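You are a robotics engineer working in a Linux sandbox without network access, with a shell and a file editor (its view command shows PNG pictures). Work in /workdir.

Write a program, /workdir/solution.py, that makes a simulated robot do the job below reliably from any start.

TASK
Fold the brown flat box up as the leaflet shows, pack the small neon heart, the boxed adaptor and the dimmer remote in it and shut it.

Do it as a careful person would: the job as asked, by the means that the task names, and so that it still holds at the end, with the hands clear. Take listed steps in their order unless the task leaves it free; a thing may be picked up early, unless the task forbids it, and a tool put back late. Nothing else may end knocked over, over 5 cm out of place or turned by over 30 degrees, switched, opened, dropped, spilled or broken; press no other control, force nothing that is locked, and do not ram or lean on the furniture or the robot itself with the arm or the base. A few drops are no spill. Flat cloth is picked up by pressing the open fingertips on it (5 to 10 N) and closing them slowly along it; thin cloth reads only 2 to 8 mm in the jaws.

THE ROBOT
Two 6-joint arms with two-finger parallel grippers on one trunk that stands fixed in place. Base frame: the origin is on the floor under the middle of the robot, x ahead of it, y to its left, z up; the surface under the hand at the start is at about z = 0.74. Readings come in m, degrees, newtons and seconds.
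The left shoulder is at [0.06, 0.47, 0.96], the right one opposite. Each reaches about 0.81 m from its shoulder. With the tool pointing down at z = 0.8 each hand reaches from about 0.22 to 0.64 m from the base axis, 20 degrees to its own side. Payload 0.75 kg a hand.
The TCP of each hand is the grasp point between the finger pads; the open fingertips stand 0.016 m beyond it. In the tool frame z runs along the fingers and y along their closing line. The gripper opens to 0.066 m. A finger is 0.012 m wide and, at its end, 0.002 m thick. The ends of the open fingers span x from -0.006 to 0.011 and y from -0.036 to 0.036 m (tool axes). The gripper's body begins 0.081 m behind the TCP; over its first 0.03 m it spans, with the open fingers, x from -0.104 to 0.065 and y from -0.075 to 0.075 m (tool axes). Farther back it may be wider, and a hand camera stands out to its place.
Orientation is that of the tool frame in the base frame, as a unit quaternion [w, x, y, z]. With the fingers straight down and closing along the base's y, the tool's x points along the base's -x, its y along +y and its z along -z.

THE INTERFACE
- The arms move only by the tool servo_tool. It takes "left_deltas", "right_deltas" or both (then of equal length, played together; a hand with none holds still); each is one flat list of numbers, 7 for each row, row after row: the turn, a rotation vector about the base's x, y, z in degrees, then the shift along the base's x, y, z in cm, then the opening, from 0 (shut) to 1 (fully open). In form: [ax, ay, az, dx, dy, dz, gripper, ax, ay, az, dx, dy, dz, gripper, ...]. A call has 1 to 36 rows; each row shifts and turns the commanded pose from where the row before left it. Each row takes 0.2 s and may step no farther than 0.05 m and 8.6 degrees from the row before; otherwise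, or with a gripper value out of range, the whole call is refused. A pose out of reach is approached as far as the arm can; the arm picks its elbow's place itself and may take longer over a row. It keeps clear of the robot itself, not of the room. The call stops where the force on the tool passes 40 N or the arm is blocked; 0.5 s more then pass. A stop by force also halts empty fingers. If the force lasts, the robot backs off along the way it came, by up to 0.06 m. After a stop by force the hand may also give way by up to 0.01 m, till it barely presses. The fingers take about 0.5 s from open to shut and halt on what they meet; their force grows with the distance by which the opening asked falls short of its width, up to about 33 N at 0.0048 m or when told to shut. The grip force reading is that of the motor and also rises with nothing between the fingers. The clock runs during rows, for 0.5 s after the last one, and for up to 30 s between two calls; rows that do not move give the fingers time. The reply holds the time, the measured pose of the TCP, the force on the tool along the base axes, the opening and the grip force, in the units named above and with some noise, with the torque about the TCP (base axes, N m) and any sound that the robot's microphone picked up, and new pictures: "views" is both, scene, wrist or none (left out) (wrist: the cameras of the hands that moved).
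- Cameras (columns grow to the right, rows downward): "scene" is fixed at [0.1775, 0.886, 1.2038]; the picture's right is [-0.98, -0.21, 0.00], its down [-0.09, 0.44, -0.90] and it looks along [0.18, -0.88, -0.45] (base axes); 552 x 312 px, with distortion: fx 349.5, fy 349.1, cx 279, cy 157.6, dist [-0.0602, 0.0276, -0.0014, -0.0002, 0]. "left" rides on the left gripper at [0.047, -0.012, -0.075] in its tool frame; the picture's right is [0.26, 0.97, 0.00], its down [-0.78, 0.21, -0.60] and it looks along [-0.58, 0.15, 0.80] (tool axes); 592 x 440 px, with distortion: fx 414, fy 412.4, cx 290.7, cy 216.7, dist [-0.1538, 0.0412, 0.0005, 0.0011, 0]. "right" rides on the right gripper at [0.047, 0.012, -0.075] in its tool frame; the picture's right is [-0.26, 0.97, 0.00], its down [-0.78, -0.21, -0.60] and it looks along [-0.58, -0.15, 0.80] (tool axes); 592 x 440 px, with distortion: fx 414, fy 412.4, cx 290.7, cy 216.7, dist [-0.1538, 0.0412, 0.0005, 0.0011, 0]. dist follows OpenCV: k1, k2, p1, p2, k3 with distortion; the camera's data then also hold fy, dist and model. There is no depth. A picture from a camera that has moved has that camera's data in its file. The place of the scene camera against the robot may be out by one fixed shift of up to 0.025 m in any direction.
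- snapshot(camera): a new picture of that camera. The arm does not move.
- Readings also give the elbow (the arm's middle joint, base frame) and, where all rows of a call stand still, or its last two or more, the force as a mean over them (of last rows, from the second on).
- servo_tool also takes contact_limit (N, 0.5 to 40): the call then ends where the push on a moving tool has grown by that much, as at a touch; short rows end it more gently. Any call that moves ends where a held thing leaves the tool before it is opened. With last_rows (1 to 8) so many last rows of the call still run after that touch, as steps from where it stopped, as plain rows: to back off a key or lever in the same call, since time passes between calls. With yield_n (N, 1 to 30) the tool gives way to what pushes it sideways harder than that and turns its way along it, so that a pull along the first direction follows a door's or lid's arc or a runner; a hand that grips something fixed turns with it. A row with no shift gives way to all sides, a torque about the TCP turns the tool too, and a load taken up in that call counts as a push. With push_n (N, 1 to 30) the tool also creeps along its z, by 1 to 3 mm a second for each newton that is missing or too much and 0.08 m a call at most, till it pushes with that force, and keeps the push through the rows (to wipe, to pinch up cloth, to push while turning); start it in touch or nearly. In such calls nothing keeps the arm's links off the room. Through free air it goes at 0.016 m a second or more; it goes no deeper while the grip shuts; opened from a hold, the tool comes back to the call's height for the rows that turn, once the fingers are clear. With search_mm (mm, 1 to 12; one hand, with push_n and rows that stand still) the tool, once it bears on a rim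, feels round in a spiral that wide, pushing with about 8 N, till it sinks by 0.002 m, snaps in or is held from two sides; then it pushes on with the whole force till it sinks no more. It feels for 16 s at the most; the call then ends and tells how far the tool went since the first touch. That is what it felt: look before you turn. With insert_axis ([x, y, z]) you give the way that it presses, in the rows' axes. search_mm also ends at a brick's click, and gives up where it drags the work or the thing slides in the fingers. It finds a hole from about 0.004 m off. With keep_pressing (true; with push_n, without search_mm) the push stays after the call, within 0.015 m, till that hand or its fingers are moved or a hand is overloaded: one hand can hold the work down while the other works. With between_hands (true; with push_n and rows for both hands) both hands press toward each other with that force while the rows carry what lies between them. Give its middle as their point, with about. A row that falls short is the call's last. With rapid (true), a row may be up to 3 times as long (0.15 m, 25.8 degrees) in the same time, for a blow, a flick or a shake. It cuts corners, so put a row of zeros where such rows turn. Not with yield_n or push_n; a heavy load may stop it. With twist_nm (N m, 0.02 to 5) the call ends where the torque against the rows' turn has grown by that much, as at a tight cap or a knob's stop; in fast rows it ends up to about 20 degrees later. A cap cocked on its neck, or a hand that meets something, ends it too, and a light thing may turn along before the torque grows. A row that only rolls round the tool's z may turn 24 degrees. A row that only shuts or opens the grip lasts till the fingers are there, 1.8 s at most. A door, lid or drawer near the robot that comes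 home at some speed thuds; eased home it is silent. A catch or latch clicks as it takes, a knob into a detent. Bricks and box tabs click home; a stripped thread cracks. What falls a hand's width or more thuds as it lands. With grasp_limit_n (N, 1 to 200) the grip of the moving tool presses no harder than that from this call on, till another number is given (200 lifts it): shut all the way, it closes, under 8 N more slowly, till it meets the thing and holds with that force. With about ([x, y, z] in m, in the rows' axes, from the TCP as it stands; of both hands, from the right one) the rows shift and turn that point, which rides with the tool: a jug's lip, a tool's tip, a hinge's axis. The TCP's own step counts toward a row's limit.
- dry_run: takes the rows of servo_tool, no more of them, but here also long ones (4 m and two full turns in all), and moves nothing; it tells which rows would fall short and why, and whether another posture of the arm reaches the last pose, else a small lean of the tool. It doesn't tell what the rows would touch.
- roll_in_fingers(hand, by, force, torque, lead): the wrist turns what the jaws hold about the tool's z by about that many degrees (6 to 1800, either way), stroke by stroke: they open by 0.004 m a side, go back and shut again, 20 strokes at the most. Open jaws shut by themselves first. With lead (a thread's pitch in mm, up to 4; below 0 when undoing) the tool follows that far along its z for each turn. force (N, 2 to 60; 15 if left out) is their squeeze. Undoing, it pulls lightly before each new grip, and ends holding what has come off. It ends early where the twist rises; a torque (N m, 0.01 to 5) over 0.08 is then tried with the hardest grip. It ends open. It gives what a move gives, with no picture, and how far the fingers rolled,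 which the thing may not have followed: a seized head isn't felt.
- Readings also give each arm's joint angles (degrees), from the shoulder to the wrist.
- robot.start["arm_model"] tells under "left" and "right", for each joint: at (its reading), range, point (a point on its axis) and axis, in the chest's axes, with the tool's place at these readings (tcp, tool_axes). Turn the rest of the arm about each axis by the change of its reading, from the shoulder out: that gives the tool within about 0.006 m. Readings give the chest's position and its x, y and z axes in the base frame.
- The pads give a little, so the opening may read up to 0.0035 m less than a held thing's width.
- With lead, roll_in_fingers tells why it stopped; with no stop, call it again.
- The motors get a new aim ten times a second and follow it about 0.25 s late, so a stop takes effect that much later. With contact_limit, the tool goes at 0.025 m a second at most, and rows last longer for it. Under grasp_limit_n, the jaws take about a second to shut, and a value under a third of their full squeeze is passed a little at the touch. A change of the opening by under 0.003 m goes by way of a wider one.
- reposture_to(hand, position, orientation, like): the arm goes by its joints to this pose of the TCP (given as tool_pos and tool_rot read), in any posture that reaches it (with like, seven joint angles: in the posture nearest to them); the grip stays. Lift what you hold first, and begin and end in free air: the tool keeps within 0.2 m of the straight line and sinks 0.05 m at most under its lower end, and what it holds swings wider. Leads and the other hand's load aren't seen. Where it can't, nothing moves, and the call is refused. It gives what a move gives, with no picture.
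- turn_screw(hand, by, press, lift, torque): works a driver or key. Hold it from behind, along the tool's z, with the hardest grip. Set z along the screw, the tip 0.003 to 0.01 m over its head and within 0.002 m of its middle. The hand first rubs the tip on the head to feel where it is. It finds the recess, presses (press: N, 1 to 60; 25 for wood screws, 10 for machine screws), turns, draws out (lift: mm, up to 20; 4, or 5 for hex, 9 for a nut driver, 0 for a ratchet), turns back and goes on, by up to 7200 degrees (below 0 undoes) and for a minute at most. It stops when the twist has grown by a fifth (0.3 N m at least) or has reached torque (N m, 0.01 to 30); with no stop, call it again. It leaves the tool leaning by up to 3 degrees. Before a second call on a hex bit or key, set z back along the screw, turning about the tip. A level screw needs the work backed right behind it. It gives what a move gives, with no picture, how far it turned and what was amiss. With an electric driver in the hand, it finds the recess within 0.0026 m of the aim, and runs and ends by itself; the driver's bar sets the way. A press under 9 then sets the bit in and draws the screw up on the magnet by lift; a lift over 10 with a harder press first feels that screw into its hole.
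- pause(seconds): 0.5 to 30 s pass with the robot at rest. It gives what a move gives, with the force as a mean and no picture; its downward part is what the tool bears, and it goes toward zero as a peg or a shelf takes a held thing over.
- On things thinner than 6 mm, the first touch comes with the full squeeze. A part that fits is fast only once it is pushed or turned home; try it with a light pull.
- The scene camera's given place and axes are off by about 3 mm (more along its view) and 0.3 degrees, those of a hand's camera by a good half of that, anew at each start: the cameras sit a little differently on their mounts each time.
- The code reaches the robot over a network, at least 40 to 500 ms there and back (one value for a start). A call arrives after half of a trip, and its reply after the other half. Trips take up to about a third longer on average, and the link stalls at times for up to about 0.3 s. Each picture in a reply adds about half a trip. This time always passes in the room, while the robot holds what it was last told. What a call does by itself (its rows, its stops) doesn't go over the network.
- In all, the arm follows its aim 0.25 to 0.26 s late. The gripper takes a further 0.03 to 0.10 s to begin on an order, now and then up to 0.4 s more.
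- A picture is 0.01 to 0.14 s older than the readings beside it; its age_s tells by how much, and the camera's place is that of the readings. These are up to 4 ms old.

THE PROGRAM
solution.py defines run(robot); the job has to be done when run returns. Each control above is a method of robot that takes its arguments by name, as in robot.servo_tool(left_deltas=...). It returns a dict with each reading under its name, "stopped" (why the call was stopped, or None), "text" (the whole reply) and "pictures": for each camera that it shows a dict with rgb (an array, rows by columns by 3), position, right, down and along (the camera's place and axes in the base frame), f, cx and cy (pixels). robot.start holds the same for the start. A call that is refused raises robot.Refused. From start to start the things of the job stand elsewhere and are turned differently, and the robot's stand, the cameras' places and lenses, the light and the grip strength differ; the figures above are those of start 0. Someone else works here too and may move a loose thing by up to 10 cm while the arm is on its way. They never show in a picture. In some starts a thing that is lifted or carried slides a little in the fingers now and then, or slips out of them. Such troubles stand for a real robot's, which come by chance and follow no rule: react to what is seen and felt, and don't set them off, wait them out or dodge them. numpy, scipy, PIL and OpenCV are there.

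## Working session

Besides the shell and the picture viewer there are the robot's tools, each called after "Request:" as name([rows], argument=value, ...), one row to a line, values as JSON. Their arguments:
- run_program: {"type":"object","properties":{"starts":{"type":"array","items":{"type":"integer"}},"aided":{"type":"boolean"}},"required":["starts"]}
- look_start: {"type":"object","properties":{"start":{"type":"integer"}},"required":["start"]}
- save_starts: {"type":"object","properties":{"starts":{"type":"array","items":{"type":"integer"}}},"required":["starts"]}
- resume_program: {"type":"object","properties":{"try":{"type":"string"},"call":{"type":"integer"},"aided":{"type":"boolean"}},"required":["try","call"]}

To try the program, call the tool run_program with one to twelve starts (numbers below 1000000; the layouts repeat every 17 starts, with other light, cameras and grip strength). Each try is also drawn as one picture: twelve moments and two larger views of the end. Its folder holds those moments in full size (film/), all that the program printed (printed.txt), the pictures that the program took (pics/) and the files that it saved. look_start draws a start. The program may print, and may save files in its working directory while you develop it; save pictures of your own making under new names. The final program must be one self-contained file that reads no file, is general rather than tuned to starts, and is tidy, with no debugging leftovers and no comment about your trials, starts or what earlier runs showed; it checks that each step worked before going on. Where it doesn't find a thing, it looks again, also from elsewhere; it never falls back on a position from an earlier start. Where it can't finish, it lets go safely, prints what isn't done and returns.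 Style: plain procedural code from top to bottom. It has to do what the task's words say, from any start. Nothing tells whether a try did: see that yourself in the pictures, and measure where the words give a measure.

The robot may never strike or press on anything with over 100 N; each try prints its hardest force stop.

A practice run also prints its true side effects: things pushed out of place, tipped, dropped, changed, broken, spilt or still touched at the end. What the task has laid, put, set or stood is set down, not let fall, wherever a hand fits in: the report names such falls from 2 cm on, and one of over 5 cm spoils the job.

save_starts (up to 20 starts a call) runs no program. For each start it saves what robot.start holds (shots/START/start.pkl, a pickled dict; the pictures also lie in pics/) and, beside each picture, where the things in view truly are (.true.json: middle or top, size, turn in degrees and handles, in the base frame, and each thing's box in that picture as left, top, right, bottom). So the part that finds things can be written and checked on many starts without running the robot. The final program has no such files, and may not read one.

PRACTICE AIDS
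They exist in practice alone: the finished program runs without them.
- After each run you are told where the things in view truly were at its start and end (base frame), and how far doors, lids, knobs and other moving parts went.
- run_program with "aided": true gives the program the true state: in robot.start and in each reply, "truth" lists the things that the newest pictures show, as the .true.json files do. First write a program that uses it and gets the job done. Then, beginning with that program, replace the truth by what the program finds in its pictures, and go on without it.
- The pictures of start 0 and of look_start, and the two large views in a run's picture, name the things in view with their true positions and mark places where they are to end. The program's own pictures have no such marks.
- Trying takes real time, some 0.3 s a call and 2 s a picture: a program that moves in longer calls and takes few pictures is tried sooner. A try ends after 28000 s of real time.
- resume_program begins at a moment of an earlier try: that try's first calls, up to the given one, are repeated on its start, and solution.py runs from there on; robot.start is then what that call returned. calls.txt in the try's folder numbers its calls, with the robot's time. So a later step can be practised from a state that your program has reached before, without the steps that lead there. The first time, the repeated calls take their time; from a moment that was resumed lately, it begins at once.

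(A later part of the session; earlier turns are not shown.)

Request:
run_program(starts=[4,5,13,7], aided=true)

```text
start 4: the program ran to its end; ended at 433 s after 250 calls; force stops 0; side effects: none; picture: runs/054_start4/film.png
truly, at the start (base frame, m): brown flat box middle [0.391, 0.135, 0.741], turned -10.0 degrees; small neon heart middle [0.578, -0.184, 0.749], turned 95.0 degrees; brown flat box inside top [0.391, 0.137, 0.743], turned -10.0 degrees; boxed adaptor middle [0.445, -0.15, 0.752], turned -106.0 degrees; dimmer remote middle [0.322, -0.143, 0.748], turned -102.0 degrees; slotted deck middle [0.475, -0.35, 0.773], turned -90.0 degrees; brown flat box left side middle [0.27, 0.156, 0.741], turned to 0.0 degrees (shut 90.0, open 0.0); pink light bar middle [0.34, -0.355, 0.749], turned -90.0 degrees; deck rest middle [0.475, -0.35, 0.75], turned -90.0 degrees; brown flat box left front ear middle [0.252, 0.05, 0.741], turned to -0.0 degrees (shut 90.0, open 0.0); brown flat box front wall middle [0.373, 0.028, 0.741], turned to -0.0 degrees (shut 90.0, open 0.0); green light bar middle [0.295, -0.355, 0.749], turned -90.0 degrees; brown flat box wall top middle [0.368, -0.001, 0.741], turned to -0.0 degrees (shut 90.0, open 0.0); brown flat box left back ear middle [0.288, 0.262, 0.741], turned to 0.0 degrees (shut 90.0, open 0.0); brown flat box back wall middle [0.409, 0.242, 0.741], turned to -0.0 degrees (shut 90.0, open 0.0); blue light bar middle [0.25, -0.355, 0.749], turned -90.0 degrees
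truly, at the end (base frame, m): brown flat box middle [0.343, 0.186, 0.742], turned -1.0 degrees; small neon heart middle [0.578, -0.184, 0.749], turned 95.0 degrees; brown flat box inside top [0.343, 0.188, 0.743], turned -1.0 degrees; boxed adaptor middle [0.445, -0.15, 0.752], turned -106.0 degrees; dimmer remote middle [0.322, -0.143, 0.748], turned -102.0 degrees; brown flat box left side middle [0.244, 0.188, 0.768], turned to 85.0 degrees (shut 90.0, open 0.0); brown flat box left front ear middle [0.272, 0.107, 0.77], turned to 87.2 degrees (shut 90.0, open 0.0); brown flat box left back ear middle [0.245, 0.295, 0.768], turned to -0.8 degrees (shut 90.0, open 0.0); brown flat box inner wall middle [0.341, 0.081, 0.813], turned to 5.5 degrees (shut 90.0, open 0.0); brown flat box front wall middle [0.341, 0.087, 0.762], turned to 49.8 degrees (shut 90.0, open 0.0); brown flat box wall top middle [0.341, 0.071, 0.785], turned to 55.6 degrees (shut 90.0, open 0.0); brown flat box back wall middle [0.345, 0.294, 0.742], turned to -0.1 degrees (shut 90.0, open 0.0); brown flat box right front ear middle [0.412, 0.104, 0.771], turned to 85.6 degrees (shut 90.0, open 0.0); brown flat box right side middle [0.442, 0.184, 0.768], turned to 83.5 degrees (shut 90.0, open 0.0); brown flat box left lid wing middle [0.234, 0.402, 0.742], turned to 0.6 degrees (shut 90.0, open 0.0); brown flat box right back ear middle [0.444, 0.292, 0.768], turned to -0.8 degrees (shut 90.0, open 0.0)
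truly, parts that move: brown flat box left side turns from 90 (shut) to 0 (open) degrees: 0 at the start, 0 to 142.8 on the way, 85 at the end; brown flat box left front ear turns from 90 (shut) to 0 (open) degrees: -0 at the start, -13.9 to 148.4 on the way, 87.2 at the end; brown flat box front wall turns from 90 (shut) to 0 (open) degrees: -0 at the start, -2 to 90 on the way, 49.8 at the end; brown flat box wall top turns from 90 (shut) to 0 (open) degrees: -0 at the start, -0.1 to 97.3 on the way, 55.6 at the end; brown flat box left back ear turns from 90 (shut) to 0 (open) degrees: 0 at the start, -14.1 to 0.7 on the way, -0.8 at the end; brown flat box back wall turns from 90 (shut) to 0 (open) degrees: -0 at the start, -1.4 to 0.3 on the way, -0.1 at the end; brown flat box right side turns from 90 (shut) to 0 (open) degrees: 0 at the start, 0 to 141 on the way, 83.5 at the end; brown flat box right back ear turns from 90 (shut) to 0 (open) degrees: 0 at the start, -10.3 to 0.3 on the way, -0.8 at the end
Once more, because the left hand was stopped (out of reach)
Once more, because the left hand was stopped (out of reach)
gave up the left hand was stopped (out of reach)

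start 5: the program ran to its end; ended at 154 s after 102 calls; force stops 0; side effects: order box right side is still touched; picture: runs/054_start5/film.png
truly, at the start (base frame, m): brown flat box middle [0.328, 0.222, 0.741], turned -36.0 degrees; small neon heart middle [0.538, 0.046, 0.749], turned 112.0 degrees; brown flat box inside top [0.329, 0.223, 0.743], turned -36.0 degrees; boxed adaptor middle [0.353, -0.083, 0.752], turned -92.0 degrees; dimmer remote middle [0.247, -0.056, 0.748], turned -119.0 degrees; brown flat box lid middle [0.453, 0.392, 0.741], turned to 0.0 degrees (shut 90.0, open 0.0); brown flat box right front ear middle [0.365, 0.062, 0.741], turned to -0.0 degrees (shut 90.0, open 0.0); brown flat box back wall middle [0.392, 0.309, 0.741], turned to -0.0 degrees (shut 90.0, open 0.0); brown flat box left lid wing middle [0.364, 0.461, 0.741], turned to 0.0 degrees (shut 90.0, open 0.0); brown flat box lid flap middle [0.511, 0.472, 0.741], turned to 0.0 degrees (shut 90.0, open 0.0); brown flat box right lid wing middle [0.545, 0.329, 0.741], turned to 0.0 degrees (shut 90.0, open 0.0); brown flat box left back ear middle [0.292, 0.381, 0.741], turned to 0.0 degrees (shut 90.0, open 0.0); brown flat box inner wall middle [0.23, 0.086, 0.741], turned to -0.0 degrees (shut 90.0, open 0.0); brown flat box right back ear middle [0.491, 0.236, 0.741], turned to 0.0 degrees (shut 90.0, open 0.0); brown flat box wall top middle [0.247, 0.11, 0.741], turned to -0.0 degrees (shut 90.0, open 0.0); brown flat box front wall middle [0.265, 0.134, 0.741], turned to -0.0 degrees (shut 90.0, open 0.0)
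truly, at the end (base frame, m): brown flat box middle [0.282, 0.255, 0.745], turned -37.0 degrees; small neon heart middle [0.538, 0.046, 0.749], turned 112.0 degrees; brown flat box inside top [0.283, 0.256, 0.747], turned -37.0 degrees; boxed adaptor middle [0.353, -0.083, 0.752], turned -92.0 degrees; dimmer remote middle [0.247, -0.056, 0.748], turned -119.0 degrees; brown flat box right side middle [0.349, 0.204, 0.772], turned to 115.0 degrees (shut 90.0, open 0.0); brown flat box right front ear middle [0.285, 0.118, 0.772], turned to -1.1 degrees (shut 90.0, open 0.0); brown flat box right back ear middle [0.414, 0.29, 0.772], turned to -1.2 degrees (shut 90.0, open 0.0); brown flat box front wall middle [0.217, 0.168, 0.745], turned to 0.1 degrees (shut 90.0, open 0.0); brown flat box back wall middle [0.346, 0.341, 0.745], turned to -0.2 degrees (shut 90.0, open 0.0); brown flat box wall top middle [0.199, 0.144, 0.745], turned to -0.0 degrees (shut 90.0, open 0.0); brown flat box inner wall middle [0.181, 0.121, 0.745], turned to -0.0 degrees (shut 90.0, open 0.0); brown flat box left side middle [0.183, 0.329, 0.742], turned to 0.7 degrees (shut 90.0, open 0.0); brown flat box right lid wing middle [0.5, 0.359, 0.748], turned to 0.1 degrees (shut 90.0, open 0.0); brown flat box left back ear middle [0.248, 0.415, 0.742], turned to 0.8 degrees (shut 90.0, open 0.0); brown flat box lid middle [0.408, 0.424, 0.745], turned to 0.2 degrees (shut 90.0, open 0.0)
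truly, parts that move: brown flat box lid turns from 90 (shut) to 0 (open) degrees: 0 at the start, -0.1 to 0.2 on the way, 0.2 at the end; brown flat box right front ear turns from 90 (shut) to 0 (open) degrees: -0 at the start, -2.6 to -0 on the way, -1.1 at the end; brown flat box back wall turns from 90 (shut) to 0 (open) degrees: -0 at the start, -0.2 to 0.2 on the way, -0.2 at the end; brown flat box left lid wing turns from 90 (shut) to 0 (open) degrees: 0 at the start, 0 to 0.6 on the way, 0.6 at the end; brown flat box lid flap turns from 90 (shut) to 0 (open) degrees: 0 at the start, 0 to 0 on the way, 0 at the end; brown flat box right lid wing turns from 90 (shut) to 0 (open) degrees: 0 at the start, 0 to 0.1 on the way, 0.1 at the end; brown flat box left back ear turns from 90 (shut) to 0 (open) degrees: 0 at the start, 0 to 0.8 on the way, 0.8 at the end; brown flat box inner wall turns from 90 (shut) to 0 (open) degrees: -0 at the start, -0 to -0 on the way, -0 at the end
Once more, because the left hand was stopped (out of reach)
Once more, because the left hand was stopped (out of reach)
gave up the left hand was stopped (out of reach)

start 13: the program ran to its end; ended at 504 s after 264 calls; force stops 1, the hardest at 40 N; side effects: none; picture: runs/054_start13/film.png
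truly, at the start (base frame, m): brown flat box middle [0.342, 0.164, 0.741], turned 30.0 degrees; small neon heart middle [0.461, -0.099, 0.749], turned 152.0 degrees; brown flat box inside top [0.341, 0.165, 0.743], turned 30.0 degrees; boxed adaptor middle [0.319, -0.18, 0.752], turned 162.0 degrees; dimmer remote middle [0.351, -0.082, 0.748], turned 113.0 degrees; brown flat box left front ear middle [0.29, 0.009, 0.741], turned to -0.0 degrees (shut 90.0, open 0.0); brown flat box left side middle [0.236, 0.101, 0.741], turned to 0.0 degrees (shut 90.0, open 0.0); brown flat box back wall middle [0.288, 0.257, 0.741], turned to -0.0 degrees (shut 90.0, open 0.0); brown flat box front wall middle [0.397, 0.07, 0.741], turned to -0.0 degrees (shut 90.0, open 0.0); brown flat box inner wall middle [0.427, 0.019, 0.741], turned to -0.0 degrees (shut 90.0, open 0.0); brown flat box left back ear middle [0.182, 0.194, 0.741], turned to 0.0 degrees (shut 90.0, open 0.0); brown flat box wall top middle [0.412, 0.044, 0.741], turned to -0.0 degrees (shut 90.0, open 0.0); brown flat box right side middle [0.449, 0.226, 0.741], turned to 0.0 degrees (shut 90.0, open 0.0); brown flat box right back ear middle [0.394, 0.318, 0.741], turned to 0.0 degrees (shut 90.0, open 0.0); brown flat box right front ear middle [0.503, 0.133, 0.741], turned to -0.0 degrees (shut 90.0, open 0.0); brown flat box lid middle [0.236, 0.346, 0.741], turned to 0.0 degrees (shut 90.0, open 0.0)
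truly, at the end (base frame, m): brown flat box middle [0.354, 0.176, 0.741], turned 0.0 degrees; small neon heart middle [0.461, -0.099, 0.749], turned 152.0 degrees; brown flat box inside top [0.354, 0.178, 0.743], turned 0.0 degrees; boxed adaptor middle [0.319, -0.18, 0.752], turned 162.0 degrees; dimmer remote middle [0.351, -0.082, 0.748], turned 113.0 degrees; brown flat box left side middle [0.255, 0.176, 0.768], turned to 84.6 degrees (shut 90.0, open 0.0); brown flat box left front ear middle [0.284, 0.097, 0.771], turned to 87.5 degrees (shut 90.0, open 0.0); brown flat box inner wall middle [0.354, 0.071, 0.813], turned to 6.1 degrees (shut 90.0, open 0.0); brown flat box front wall middle [0.354, 0.077, 0.762], turned to 49.3 degrees (shut 90.0, open 0.0); brown flat box back wall middle [0.354, 0.284, 0.742], turned to 0.0 degrees (shut 90.0, open 0.0); brown flat box wall top middle [0.354, 0.061, 0.785], turned to 55.8 degrees (shut 90.0, open 0.0); brown flat box right front ear middle [0.425, 0.095, 0.771], turned to 84.8 degrees (shut 90.0, open 0.0); brown flat box right side middle [0.454, 0.176, 0.768], turned to 83.3 degrees (shut 90.0, open 0.0); brown flat box right back ear middle [0.454, 0.283, 0.768], turned to -0.8 degrees (shut 90.0, open 0.0); brown flat box lid middle [0.354, 0.387, 0.742], turned to -0.0 degrees (shut 90.0, open 0.0); brown flat box right lid wing middle [0.467, 0.39, 0.742], turned to 0.3 degrees (shut 90.0, open 0.0)
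truly, parts that move: brown flat box left front ear turns from 90 (shut) to 0 (open) degrees: -0 at the start, -12 to 148.6 on the way, 87.5 at the end; brown flat box left side turns from 90 (shut) to 0 (open) degrees: 0 at the start, 0 to 141.9 on the way, 84.6 at the end; brown flat box back wall turns from 90 (shut) to 0 (open) degrees: -0 at the start, -1.5 to 0.8 on the way, 0 at the end; brown flat box front wall turns from 90 (shut) to 0 (open) degrees: -0 at the start, -2.5 to 89.3 on the way, 49.3 at the end; brown flat box inner wall turns from 90 (shut) to 0 (open) degrees: -0 at the start, -0 to 17.3 on the way, 6.1 at the end; brown flat box left back ear turns from 90 (shut) to 0 (open) degrees: 0 at the start, -12.2 to 0.2 on the way, -0.8 at the end; brown flat box wall top turns from 90 (shut) to 0 (open) degrees: -0 at the start, -0.1 to 97.1 on the way, 55.8 at the end; brown flat box right side turns from 90 (shut) to 0 (open) degrees: 0 at the start, 0 to 140.7 on the way, 83.3 at the end
Once more, because the left hand was stopped (stopped in row 1 (left hand): the force on the tool passed its limit at 40 N (the readings are from after the stop); the commanded pose is now the measured one)
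Once more, because the left hand was stopped (out of reach)
Once more, because the left hand was stopped (out of reach)
gave up the left hand was stopped (out of reach)

start 7: the program ran to its end; ended at 447 s after 253 calls; force stops 0; side effects: none; picture: runs/054_start7/film.png
truly, at the start (base frame, m): brown flat box middle [0.524, 0.222, 0.741], turned 4.0 degrees; small neon heart middle [0.595, -0.13, 0.749], turned -83.0 degrees; brown flat box inside top [0.524, 0.223, 0.743], turned 4.0 degrees; boxed adaptor middle [0.461, -0.067, 0.752], turned -85.0 degrees; dimmer remote middle [0.311, -0.088, 0.748], turned 136.0 degrees; brown flat box left side middle [0.401, 0.214, 0.741], turned to 0.0 degrees (shut 90.0, open 0.0); brown flat box left front ear middle [0.408, 0.106, 0.741], turned to -0.0 degrees (shut 90.0, open 0.0); brown flat box left back ear middle [0.394, 0.321, 0.741], turned to 0.0 degrees (shut 90.0, open 0.0); blue light bar middle [0.3, -0.305, 0.749], turned -90.0 degrees; green light bar middle [0.345, -0.305, 0.749], turned -90.0 degrees; pink light bar middle [0.39, -0.305, 0.749], turned -90.0 degrees; brown flat box front wall middle [0.531, 0.114, 0.741], turned to -0.0 degrees (shut 90.0, open 0.0); brown flat box inner wall middle [0.535, 0.054, 0.741], turned to -0.0 degrees (shut 90.0, open 0.0); brown flat box wall top middle [0.533, 0.084, 0.741], turned to -0.0 degrees (shut 90.0, open 0.0); brown flat box back wall middle [0.517, 0.33, 0.741], turned to -0.0 degrees (shut 90.0, open 0.0); brown flat box left lid wing middle [0.398, 0.428, 0.741], turned to 0.0 degrees (shut 90.0, open 0.0)
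truly, at the end (base frame, m): brown flat box middle [0.354, 0.185, 0.741], turned 1.0 degrees; small neon heart middle [0.595, -0.13, 0.749], turned -83.0 degrees; brown flat box inside top [0.354, 0.186, 0.743], turned 1.0 degrees; boxed adaptor middle [0.461, -0.067, 0.752], turned -85.0 degrees; dimmer remote middle [0.311, -0.088, 0.748], turned 136.0 degrees; brown flat box left side middle [0.256, 0.183, 0.768], turned to 85.0 degrees (shut 90.0, open 0.0); brown flat box left front ear middle [0.286, 0.104, 0.77], turned to 87.1 degrees (shut 90.0, open 0.0); brown flat box left back ear middle [0.254, 0.291, 0.768], turned to -0.8 degrees (shut 90.0, open 0.0); brown flat box inner wall middle [0.356, 0.076, 0.815], turned to 7.5 degrees (shut 90.0, open 0.0); brown flat box wall top middle [0.356, 0.07, 0.786], turned to 44.4 degrees (shut 90.0, open 0.0); brown flat box front wall middle [0.356, 0.086, 0.762], turned to 50.7 degrees (shut 90.0, open 0.0); brown flat box back wall middle [0.353, 0.293, 0.742], turned to 0.0 degrees (shut 90.0, open 0.0); brown flat box right front ear middle [0.426, 0.105, 0.771], turned to 85.0 degrees (shut 90.0, open 0.0); brown flat box right side middle [0.454, 0.186, 0.768], turned to 83.7 degrees (shut 90.0, open 0.0); brown flat box left lid wing middle [0.239, 0.398, 0.742], turned to 0.2 degrees (shut 90.0, open 0.0); brown flat box right back ear middle [0.453, 0.293, 0.768], turned to -0.9 degrees (shut 90.0, open 0.0)
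truly, parts that move: brown flat box left side turns from 90 (shut) to 0 (open) degrees: 0 at the start, 0 to 142.9 on the way, 85 at the end; brown flat box left front ear turns from 90 (shut) to 0 (open) degrees: -0 at the start, -14.2 to 148.1 on the way, 87.1 at the end; brown flat box left back ear turns from 90 (shut) to 0 (open) degrees: 0 at the start, -14.4 to 0.2 on the way, -0.8 at the end; brown flat box front wall turns from 90 (shut) to 0 (open) degrees: -0 at the start, -2.3 to 91.2 on the way, 50.7 at the end; brown flat box inner wall turns from 90 (shut) to 0 (open) degrees: -0 at the start, -0 to 17.9 on the way, 7.5 at the end; brown flat box wall top turns from 90 (shut) to 0 (open) degrees: -0 at the start, -0.1 to 78.4 on the way, 44.4 at the end; brown flat box back wall turns from 90 (shut) to 0 (open) degrees: -0 at the start, -1.5 to 0.3 on the way, 0 at the end; brown flat box left lid wing turns from 90 (shut) to 0 (open) degrees: 0 at the start, 0 to 0.2 on the way, 0.2 at the end
Once more, because the left hand was stopped (out of reach)
Once more, because the left hand was stopped (out of reach)
gave up the left hand was stopped (out of reach)
```

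```bash
cd /workdir; for s in 4 5 13 7; do echo "--- $s"; cut -c1-230 runs/054_start$s/log.txt | grep -v '^ ' ; done
```

```text
--- 4
== 0 0 t0
>> find
L29 t47 (0.357 0.214 -12) e(9 -0 0) l140:0.99 l241:0.97 l113:0.99 l113:0.99 l96:0.99 l104:0.99 l68:0.96 l93:0.99 l92:0.95 l96:0.99 l92:0.99
== 1 29 t47
>> sides
L31 t49 (0.356 0.213 -12) e(8 -1 0) side+=0/0 l113:0.98
L43 t66 (0.349 0.217 -10) e(10 -0 -0) side+=9/9 l151:0.99
L59 t87 (0.344 0.217 -9) e(10 -2 -0) side+=28/28 l107:0.98
L77 t110 (0.337 0.224 -10) e(9 -2 -0) side+=76/75 l97:1.00
L86 t132 (0.341 0.226 -11) e(10 -4 0) side+=85/84 l93:0.97
L93 t141 (0.390 0.230 -1) e(9 -4 0) l104:0.96
L95 t143 (0.389 0.233 -1) e(8 -1 0) side-=-0/1 l115:0.99
L111 t164 (0.394 0.232 -0) e(9 -2 -0) side-=18/20 l115:0.98
L126 t185 (0.393 0.233 -0) e(9 -1 -0) side-=37/37 l117:1.00
L142 t208 (0.396 0.233 0) e(10 -1 0) side-=78/78 l130:0.93
L152 t230 (0.396 0.234 1) e(8 0 0) side-=86/85 l132:0.98
L159 t248 (0.361 0.228 -1) e(8 -0 0) l134:0.98
L170 t270 (0.358 0.225 -1) e(5 -3 -0) r179:1.00 r165:0.99 r119:0.99 r91:0.99 r188:0.98
== 2 183 t286
>> ears
L185 t289 (0.358 0.223 -2) e(5 -5 -1) l105:0.99
L201 t330 (0.357 0.225 -1) e(6 -2 -0) l121:1.00
#202 t332 l [-93.5 -96.8 146.5] e[ 6.1 25.5 -3.5] F[-2.  4. -1.] w44.2 N0 left hand out of reach, approached as far as the arm can: row 5 (row 5: the arm would meet the other arm; short by 0.025 m and 0.0 degrees)
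!!202 Once more, because the left hand was stopped (out of reach)
L210 t348 (0.356 0.224 -1) e(5 -3 -0) l129:0.99
== 3 224 t381
>> front
L226 t384 (0.358 0.225 -2) e(5 -3 0) l117:1.00
T237 front held (0.353, 0.234, 0.741, 0.0, 0) front=90 fre+=93 fre-=90 inner=16 side+=91 side-=90 top=97
L241 t421 (0.354 0.227 -2) e(3 -3 0) front=51/50 top=58/56 inner=0/6 r144:0.99
#245 t428 l [-101.2  -45.3   25. ] e[-2.  94.8  0.7] F[-1.  3.  0.] w2.0 N31 left hand out of reach, approached as far as the arm can: row 5 (row 5: the arm would meet the other arm; short by 0.012 m and 0.0 degrees)
!!245 Once more, because the left hand was stopped (out of reach)
#247 t429 l [-101.2  -46.    25.2] e[ -0.1   0.6 -79.7] F[-2.  3.  0.] w15.8 N0 left hand out of reach, approached as far as the arm can: row 1 (row 1: the arm would meet the other arm; short by 0.024 m and 1.0 degrees)
#248 t430 l [-101.1  -46.2   25.4] e[  0.1  -0.2 -47.6] F[-1.  3.  1.] w15.8 N0 left hand out of reach, approached as far as the arm can: row 1 (row 1: the arm would meet the other arm; short by 0.025 m and 1.0 degrees)
#249 t431 l [-101.   -46.4   25.4] e[  0.2  -0.7 -23.6] F[-1.  3.  1.] w15.8 N0 left hand out of reach, approached as far as the arm can: row 1 (row 1: the arm would meet the other arm; short by 0.019 m and 1.0 degrees)
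#250 t432 l [-102.   -46.8   25.4] e[-1.  -0.4  0.1] F[-2.  2.  1.] w30.0 N0 left hand out of reach, approached as far as the arm can: row 1 (row 1: the arm would meet the other arm; short by 0.003 m and 0.0 degrees)
!!250 gave up the left hand was stopped (out of reach)
--- 5
== 0 0 t0
>> find
L21 t32 (0.331 0.220 -36) e(3 -2 -0) l91:1.00 l201:1.00 l121:0.98 l106:0.96 l122:0.99 l101:0.98 l170:1.00 l80:0.96 l113:1.00 l76:1.00
== 1 21 t32
>> sides
L23 t35 (0.331 0.220 -36) e(3 -2 -0) side+=-0/0 l101:1.00
L34 t51 (0.326 0.224 -36) e(4 -2 -1) side+=9/9 l153:0.99
L50 t72 (0.320 0.224 -33) e(3 -2 -0) side+=31/32 l109:1.00
L69 t97 (0.318 0.230 -34) e(4 -2 -1) side+=79/79 l98:0.93
#74 t106 l [82.   0.2 35.6] e[13.8  0.2 13.6] F[ 2. -1. -2.] w2.0 N33 left hand out of reach, approached as far as the arm can: row 10 (row 10: the arm can't take that pose from this posture; short by 0.01 m and 4.0 degrees)
!!74 Once more, because the left hand was stopped (out of reach)
L82 t120 (0.301 0.241 -35) e(3 -2 -0) side+=79/79 l94:0.91
#87 t129 l [81.3 -1.5 38. ] e[13.1 -1.5 15.9] F[ 3. -1. -1.] w2.0 N32 left hand out of reach, approached as far as the arm can: row 10 (row 10: the arm can't take that pose from this posture; short by 0.011 m and 4.0 degrees)
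!!87 Once more, because the left hand was stopped (out of reach)
L95 t144 (0.284 0.252 -37) e(2 -2 -0) side+=79/79 l92:0.92
#102 t154 l [82.9  1.2 37.3] e[14.7  1.1 15.2] F[ 3. -0. -2.] w2.0 N33 left hand out of reach, approached as far as the arm can: row 9 (row 9: the arm can't take that pose from this posture; short by 0.002 m and 5.0 degrees)
!!102 gave up the left hand was stopped (out of reach)
--- 13
== 0 0 t0
>> find
L29 t53 (0.332 0.215 31) e(-5 -9 -1) l136:1.00 l260:0.98 l113:1.00 l112:1.00 l109:1.00 l124:1.00 l78:1.00 l98:0.99 l90:0.98 l94:0.98 l82:0.99
== 1 29 t53
>> sides
L31 t56 (0.332 0.215 31) e(-5 -9 -1) side+=-0/0 l113:0.99
L41 t72 (0.331 0.215 32) e(-3 -10 -1) side+=7/8 l110:1.00
L57 t96 (0.323 0.211 33) e(-3 -11 -1) side+=26/27 l108:0.99
#67 t114 l [103.9   5.8  15. ] e[ 1.4  5.  -2. ] F[0. 1. 8.] w27.2 N0 stopped in row 3 (left hand): the held thing left the tool; the commanded pose is now the measured one
#74 t122 l [95.5  5.   5.4] e[6.  4.2 1.8] F[-1.  1.  6.] w2.6 N18  stopped in row 1 (left hand): the force on the tool passed its limit at 40 N (the readings are from after the stop); the commanded pose is now the measured one
!!74 Once more, because the left hand was stopped (stopped in row 1 (left hand): the force on the tool passed its limit at 40 N (the readings are from after the stop); the commanded pose is now the measured one)
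L86 t142 (0.283 0.176 29) e(-3 -8 -2) side+=79/75 l41:0.85 l112:0.88
L95 t165 (0.281 0.176 28) e(-4 -11 -2) side+=84/83 l106:0.97
L102 t177 (0.395 0.225 -0) e(-4 -11 -1) l108:0.98
L104 t180 (0.396 0.224 -0) e(-3 -12 -1) side-=-0/1 l121:0.98
L120 t205 (0.395 0.225 -0) e(-3 -11 -1) side-=22/24 l106:0.98
L136 t229 (0.397 0.227 0) e(-4 -11 -1) side-=42/41 l123:0.99
L152 t254 (0.401 0.227 1) e(-3 -11 -1) side-=79/78 l131:0.95
L161 t277 (0.402 0.227 2) e(-4 -10 -1) side-=85/84 l137:0.97
L168 t296 (0.362 0.224 -0) e(-4 -11 -1) l138:0.98
L179 t321 (0.369 0.235 1) e(3 0 -0) r187:0.99 r160:0.99 r124:0.99 r87:1.00 r241:0.99
== 2 192 t340
>> ears
L194 t343 (0.367 0.235 1) e(1 0 -0) l106:1.00
L211 t388 (0.363 0.232 2) e(3 -3 0) l124:1.00
#212 t391 l [ -92.7 -102.   147.1] e[ 7.3 20.3 -2.9] F[-2.  4. -1.] w44.2 N0 left hand out of reach, approached as far as the arm can: row 5 (row 5: the arm would meet the other arm; short by 0.02 m and 0.0 degrees) 
!!212 Once more, because the left hand was stopped (out of reach)
L220 t407 (0.362 0.232 2) e(2 -3 0) l133:0.99
== 3 234 t443
>> front
L236 t447 (0.364 0.233 1) e(1 -1 -0) l119:0.99
T247 front held (0.363, 0.239, 0.741, 2.0, 0) front=89 fre+=93 fre-=90 inner=17 side+=91 side-=90 top=97
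L251 t486 (0.359 0.233 1) e(-1 -1 -0) front=50/50 top=59/56 inner=0/6 r147:0.99
#255 t493 l [-99.3 -56.8  20.5] e[ 9.3 85.9 -0.1] F[-1.  6.  6.] w1.9 N28 left hand out of reach, approached as far as the arm can: row 6 (row 6: the arm would meet the other arm; short by 0.012 m and 0.0 degrees) 
!!255 Once more, because the left hand was stopped (out of reach)
#257 t496 l [-101.1  -57.9   18.4] e[ -1.7  -1.3 -82.1] F[-1.  2.  1.] w16.0 N0 left hand out of reach, approached as far as the arm can: row 1 (row 1: the arm would meet the other arm; short by 0.025 m and 1.0 degrees) 
#258 t497 l [-101.1  -58.1   18.4] e[ -1.7  -1.4 -50.1] F[-0.  1.  1.] w16.0 N0 left hand out of reach, approached as far as the arm can: row 1 (row 1: the arm would meet the other arm; short by 0.02 m and 1.0 degrees) 
#259 t498 l [-101.1  -58.2   18.5] e[ -1.7  -1.5 -26. ] F[-0.  1.  0.] w16.0 N0 left hand out of reach, approached as far as the arm can: row 1 (row 1: the arm would meet the other arm; short by 0.019 m and 1.0 degrees) 
#261 t501 l [-100.9  -59.5   18.8] e[  0.   -1.3 -99.7] F[-1.  1.  1.] w29.8 N0 left hand out of reach, approached as far as the arm can: row 1 (row 1: the arm would meet the other arm; short by 0.022 m and 1.0 degrees) 
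#262 t502 l [-100.9  -59.6   18.8] e[  0.1  -1.4 -59.7] F[-1.  1.  1.] w29.8 N0 left hand out of reach, approached as far as the arm can: row 1 (row 1: the arm would meet the other arm; short by 0.023 m and 1.0 degrees) 
#263 t503 l [-100.9  -59.7   18.7] e[  0.2  -1.5 -29.8] F[-1.  1.  1.] w29.8 N0 left hand out of reach, approached as far as the arm can: row 1 (row 1: the arm would meet the other arm; short by 0.021 m and 1.0 degrees) 
#264 t504 l [-101.3  -59.1   18.6] e[ -74.7 -246.2 -221.1] F[-1.  3.  2.] w33.0 N0 left hand out of reach, approached as far as the arm can: row 1 (row 1: the arm would meet the other arm; short by 0.038 m and 8.0 degrees) 
!!264 gave up the left hand was stopped (out of reach)
--- 7
== 0 0 t0
>> find
L30 t51 (0.349 0.231 2) e(-3 1 -0) l134:0.99 l288:0.98 l108:1.00 l112:1.00 l97:1.00 l115:1.00 l68:0.96 l93:0.99 l74:0.97 l93:0.99 l72:1.00
== 1 30 t51
>> sides
L32 t53 (0.348 0.232 2) e(-4 2 -0) side+=0/0 l114:0.99
L48 t74 (0.340 0.234 3) e(-2 0 -0) side+=8/8 l107:1.00
L63 t95 (0.332 0.236 5) e(-2 1 -0) side+=29/29 l107:0.98
L81 t119 (0.329 0.240 5) e(-2 1 1) side+=79/78 l99:0.93
L90 t141 (0.330 0.241 4) e(-2 -2 -0) side+=85/84 l93:0.98
L97 t151 (0.392 0.229 1) e(-2 -1 0) l107:0.96
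L99 t153 (0.392 0.230 1) e(-2 -0 -0) side-=-0/0 l104:0.99
L115 t175 (0.394 0.231 1) e(-2 1 0) side-=23/24 l100:0.98
L130 t196 (0.393 0.232 1) e(-3 2 0) side-=44/43 l124:1.00
L146 t219 (0.391 0.230 1) e(-2 -0 -0) side-=77/77 l136:1.00
L155 t240 (0.392 0.232 2) e(-2 2 1) side-=85/85 l135:0.99
L162 t259 (0.360 0.228 0) e(-3 0 0) l135:0.99
L173 t282 (0.359 0.230 -0) e(-4 2 -0) r187:0.99 r220:1.00 r123:0.98 r65:0.98 r174:0.97
== 2 186 t298
>> ears
L188 t301 (0.359 0.228 -0) e(-4 0 -0) l108:0.99
L204 t342 (0.357 0.226 0) e(-3 0 0) l126:1.00
#205 t344 l [-90.9 -94.  145.1] e[ 8.7 28.3 -4.9] F[-1.  3. -0.] w43.9 N0 left hand out of reach, approached as far as the arm can: row 5 (row 5: the arm would meet the other arm; short by 0.029 m and 0.0 degrees)
!!205 Once more, because the left hand was stopped (out of reach)
L213 t360 (0.357 0.227 0) e(-3 1 0) l134:0.99
== 3 227 t395
>> front
L229 t398 (0.357 0.227 0) e(-4 1 0) l120:1.00
T240 front held (0.362, 0.233, 0.741, 1.0, 0) front=91 fre+=100 fre-=102 inner=18 side+=88 side-=90 top=78
L244 t435 (0.353 0.233 1) e(-9 1 0) front=52/51 top=48/44 inner=0/8 r142:0.99
#248 t442 l [-98.8 -46.3  21.2] e[ 4.2 94.5 -0.2] F[-3.  4.  5.] w2.0 N31 left hand out of reach, approached as far as the arm can: row 5 (row 5: the arm would meet the other arm; short by 0.01 m and 0.0 degrees)
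!!248 Once more, because the left hand was stopped (out of reach)
#250 t444 l [-100.   -47.6   19.8] e[ -1.3  -1.5 -81.5] F[-2.  2.  1.] w16.0 N0 left hand out of reach, approached as far as the arm can: row 1 (row 1: the arm would meet the other arm; short by 0.025 m and 1.0 degrees)
#251 t445 l [-99.9 -47.8  19.8] e[ -1.2  -1.6 -49.5] F[-2.  2.  2.] w16.0 N0 left hand out of reach, approached as far as the arm can: row 1 (row 1: the arm would meet the other arm; short by 0.017 m and 0.0 degrees)
#252 t446 l [-99.6 -48.   19.8] e[ -0.8  -1.8 -25.5] F[-2.  2.  0.] w16.0 N0 left hand out of reach, approached as far as the arm can: row 1 (row 1: the arm would meet the other arm; short by 0.018 m and 0.0 degrees)
#253 t446 l [-100.1  -48.    19.9] e[-0.6  0.   0.1] F[-2.  2.  0.] w29.9 N0 left hand out of reach, approached as far as the arm can: row 1 (row 1: the arm would meet the other arm; short by 0.003 m and 0.0 degrees)
!!253 gave up the left hand was stopped (out of reach)
```

```bash
cd /workdir; grep -E '^#(6[0-9]|7[0-9]) ' runs/054_start13/moves.txt | cut -c1-110; grep '^ ' runs/054_start13/log.txt | cut -c1-330 | head -8; echo; grep -E '^#(6[6-9]|7[0-6]) ' runs/054_start4/moves.txt | cut -c1-110
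```

```text
#60 t101 l [119.8  -0.5  30. ] e[-1.1 -0.5 -0.2] F[-1.  3.  1.] w65.9 N0 
#61 t103 l [121.5   0.9   1.5] e[0.7 0.9 1.2] F[0. 0. 6.] w65.9 N0 
#62 t104 l [121.6   1.1   1.3] e[ 0.1  0.3 -0.3] F[-0.  2. 25.] w65.9 N0 
#63 t106 l [115.5   1.    1.7] e[-3.6  0.2  0. ] F[ 1. -2. 24.] w53.8 N4 
#64 t108 l [115.4   2.3   7.8] e[ 0.3  1.5 -0.1] F[ 4. -5. 13.] w47.7 N6 
#65 t110 l [114.4   6.   11.9] e[ 3.8  5.2 -0.1] F[ 4. -4. 16.] w40.6 N8 
#66 t112 l [111.7   5.6  16. ] e[6.4 4.7 1.7] F[ 3. -3. 26.] w39.7 N8 
#67 t114 l [103.9   5.8  15. ] e[ 1.4  5.  -2. ] F[0. 1. 8.] w27.2 N0 stopped in row 3 (left hand): the held t
#68 t114 l [103.7   5.9  14.3] e[ 1.2  5.1 -2.8] F[ 1.  8. 22.] w26.2 N0 
#69 t116 l [98.9  5.6  8.5] e[ 1.2  4.8 -3.7] F[-3.  8. 34.] w11.8 N0 
#70 t118 l [95.7  5.   5. ] e[ 2.9  4.2 -2. ] F[ 0.  9. 32.] w2.2 N27 
#71 t119 l [95.6  5.2  5. ] e[6.2 4.4 1.5] F[-1.  9. 39.] w2.2 N16 
#72 t120 l [95.6  5.1  5. ] e[6.2 4.3 1.5] F[-1.  9. 38.] w2.2 N16 
#73 t121 l [95.6  4.9  5. ] e[6.2 4.1 1.5] F[-0.  9. 40.] w2.2 N17 
#74 t122 l [95.5  5.   5.4] e[6.  4.2 1.8] F[-1.  1.  6.] w2.6 N18  stopped in row 1 (left hand): the force on
#75 t124 l [100.1   5.2  11. ] e[4.6 0.2 5.6] F[-0.  4.  7.] w16.0 N0 
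#76 t126 l [38.2 -3.4 62.3] e[ 1.2 -5.8  2.3] F[ 1.  1. -1.] w16.6 N1 
#77 t127 l [37.7 -3.7 62.8] e[-0.6 -0.3  0.5] F[ 1.  1. -2.] w30.7 N0 
#78 t129 l [-34.3  -5.7 129.1] e[ 0.7  0.5 -1.3] F[ 0.  0. -2.] w30.7 N0 
#79 t132 l [117.  173.1 244. ] e[-1.6  1.3  4.1] F[ 1. -2.  1.] w65.9 N0 
    tilt -2.8 caught 60.2 [91.9 -2.2  2.9] [152.1  -1.7   0.2] | 11 59.2 8.3 | 23 48.6 0.0
    caught 61.1 [87.6  0.6  2.7] [148.6   0.9   0.9] | 11 60.2 8.1 | 23 50.2 4.7 | 35 49.9 9.8 | 46 49.6 9.3 | 46 49.6 9.1 | 46 49.6 9.1 | 46 49.6 8.9
    caught 53.8 [88.6  0.7  2.7] [142.4   1.3   0.7] | 11 47.7 6.1 | 23 40.6 8.5 | 35 39.7 8.0
    | 46 26.2 0.0 | 46 11.8 0.1 | 46 2.2 27.4 | 46 2.2 16.5 | 46 2.2 16.4 | 46 2.2 17.0
    jaws 1.9
    jaws 1.9
    tilt -2.6 tilt -2.7 caught 57.6 [-97.3 -20.    2.3] [-154.8  -19.9   -0.2] | 11 51.5 8.2 | 23 51.2 8.5 | 35 50.2 8.3 | 46 49.9 8.3 | 46 49.9 8.8 | 46 49.9 8.5 | 46 49.9 8.6
    caught 55.7 [-89.1 -18.6   2.5] [-144.8  -18.4    0.4] | 11 51.2 8.5 | 23 48.6 6.0 | 35 43.8 8.1 | 46 42.6 14.3 | 46 42.6 14.5 | 46 42.6 13.8 | 46 42.6 14.1

#66 t97 l [110.4   0.5  12.9] e[0.5 1.6 0.7] F[ 8. -4. 13.] w44.6 N5 
#67 t98 l [106.1   3.   16.1] e[0.4 4.2 0.7] F[ 7. -3. 14.] w38.6 N8 
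#68 t100 l [98.7  3.1 14.2] e[-2.1  4.2 -2.3] F[ 1.  0. 23.] w25.1 N0 
#69 t101 l [93.4  3.1  9. ] e[-2.7  4.2 -2.7] F[-1. -1. 24.] w11.6 N0 
#70 t102 l [90.3  3.1  5.7] e[-1.1  4.3 -1.1] F[ 0. -1. 27.] w2.3 N16 
#71 t103 l [90.4  3.3  5.7] e[2.2 4.4 2.3] F[ 2. -1. 27.] w2.3 N16 
#72 t104 l [90.3  3.3  5.7] e[2.1 4.5 2.3] F[ 2. -0. 29.] w2.3 N16 
#73 t105 l [90.3  3.3  5.7] e[2.1 4.5 2.2] F[ 3. -1. 28.] w2.3 N16 
#74 t106 l [90.3  3.3  5.7] e[2.2 4.5 2.3] F[ 2. -1. 28.] w2.3 N16 
#75 t110 l [104.    1.7  95. ] e[ 0.8 -1.5  0.1] F[-1.  0. -2.] w66.0 N0 
#76 t110 l [103.8  41.8 139.9] e[ 1.8  1.8 -0.1] F[ 3. -2. -0.] w66.0 N0 
```

```bash
cd /workdir; cat dev/fake.py dev/fake_hooks.py; grep -h "would meet" runs/*/printed.txt runs/*/moves.txt 2>/dev/null | grep -o "would meet [a-z' ]*" | sort | uniq -c
```

```text
"""Runs solution.py against an ideal arm and drawn pictures, to catch planning errors. fake.py [start]"""
import sys, pickle, os, json, glob, numpy as np, traceback, cv2
G = {}; exec(compile(open('/workdir/solution.py').read(), 'solution.py', 'exec'), G)
os.makedirs('/workdir/tmp/fake', exist_ok=True); os.chdir('/workdir/tmp/fake'); os.system('rm -f *')
W = G['W']; S = {'t': 0, 'calls': 0, 'pics': 0}; n = sys.argv[1] if len(sys.argv) > 1 else 4
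start = pickle.load(open('/workdir/shots/%s/start.pkl' % n, 'rb'))
T = {t['name']: t for f in glob.glob('/workdir/shots/%s/pics/*.true.json' % n) for t in json.load(open(f))['things']}
B = T['brown flat box']; JAWS = {'w': 0.002}
def reading():
    r = dict(W['reading'], stopped=None, text='heard: click', clock=S['t']); r.pop('truth', None)
    if not S.get('click'): r['text'] = ''
    for h in G['HANDS']:
        q = W[h]['goal']; p, A, _ = G['forward'](h, q); x, y, z, w = G['Rotation'].from_matrix(A).as_quat()
        r.update({h + '_tool_pos': p, h + '_tool_rot': [w, x, y, z], h + '_joint angles': np.insert(np.degrees(q), 2, 0),
                  h + '_gripper_width': max(JAWS['w'], W[h]['grip'] * 0.066), h + '_finger_force': 5.0, h + '_force': np.zeros(3)})
    return r
def drawn(hand):
    x = W['x'].copy()
    if np.allclose(x[:3], (0.38, 0.17, 0)): x[:3] = *B['centre'][:2], np.radians(B['yaw'])
    pic = dict(start['pictures'][hand], hand=hand, q=W[hand]['goal']); place, view, _ = G['camera_pose'](pic, x)
    rgb = np.zeros((440, 592, 3), 'u1'); rgb[:] = W[hand]['white'] - 8
    px = np.stack(np.meshgrid(np.arange(0.5, 592, 2), np.arange(0.5, 440, 2)), -1).reshape(-1, 1, 2)
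    ab = cv2.undistortPoints(px, np.array([[pic['f'], 0, pic['cx']], [0, pic['fy'], pic['cy']], [0, 0, 1]]), np.array(pic['dist']))[:, 0]
    hit = G['hits_box'](G['panel_frames'](x), place, place + np.c_[ab, np.ones(len(ab))] @ view.T * 0.1).reshape(220, 296)
    a = cv2.resize(hit.astype('f4'), (592, 440))[..., None]
    pic['rgb'] = (rgb * (1 - a) + a * (W[hand]['white'] * (0.78, 0.67, 0.53) - 8)).astype('u1'); return pic
class R:
    Refused = Exception
    start = start
    def servo_tool(**k):
        S['t'] += 0.7 + 0.2 * len(k.get('left_deltas') or k['right_deltas']) / 7; S['calls'] += 1
        return reading()
    def snapshot(camera):
        S['pics'] += 1; return dict(reading(), pictures={camera: drawn(camera)} if camera != 'scene' else {})
    def pause(seconds): S['t'] += seconds; return reading()
G['debug_note'] = lambda *a: None
if os.path.exists('/workdir/dev/fake_hooks.py'): exec(open('/workdir/dev/fake_hooks.py').read())
try: G['run'](R)
except Exception: print(traceback.format_exc()[-900:])
os.system('cut -c1-170 log.txt'); print('fake', S)
G['debug_tell'] = lambda *a: None
def hook(name, after):
    f = G[name]
    def g(*a, **k):
        r = f(*a, **k); after(*a); return r
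    G[name] = g
def setx(**k):
    for n, v in k.items(): W['x'][G['ANGLE'][n]] = np.radians(v)
hook('seat_tabs', lambda: W.update(clicks=W['clicks'] + 2))
_e = G['expect']
def expect(n, d, s):
    _e(n, d, s)
    if (n, d) in {('top', 35): 0, ('lid', 72): 0, ('flap', 70): 0, ('back', 35): 0, ('lid', 10): 0, ('flap', 45): 0}: setx(**{n: {35: 45, 72: 90, 70: 89, 10: 4, 45: 52}[d]})
    if n[:4] == 'wing' and d == 60: setx(**{n: 74})
    if d == 80: setx(**{n: 88})
G['expect'] = expect
     21 would meet the other arm
      9 would meet the robot's body
```

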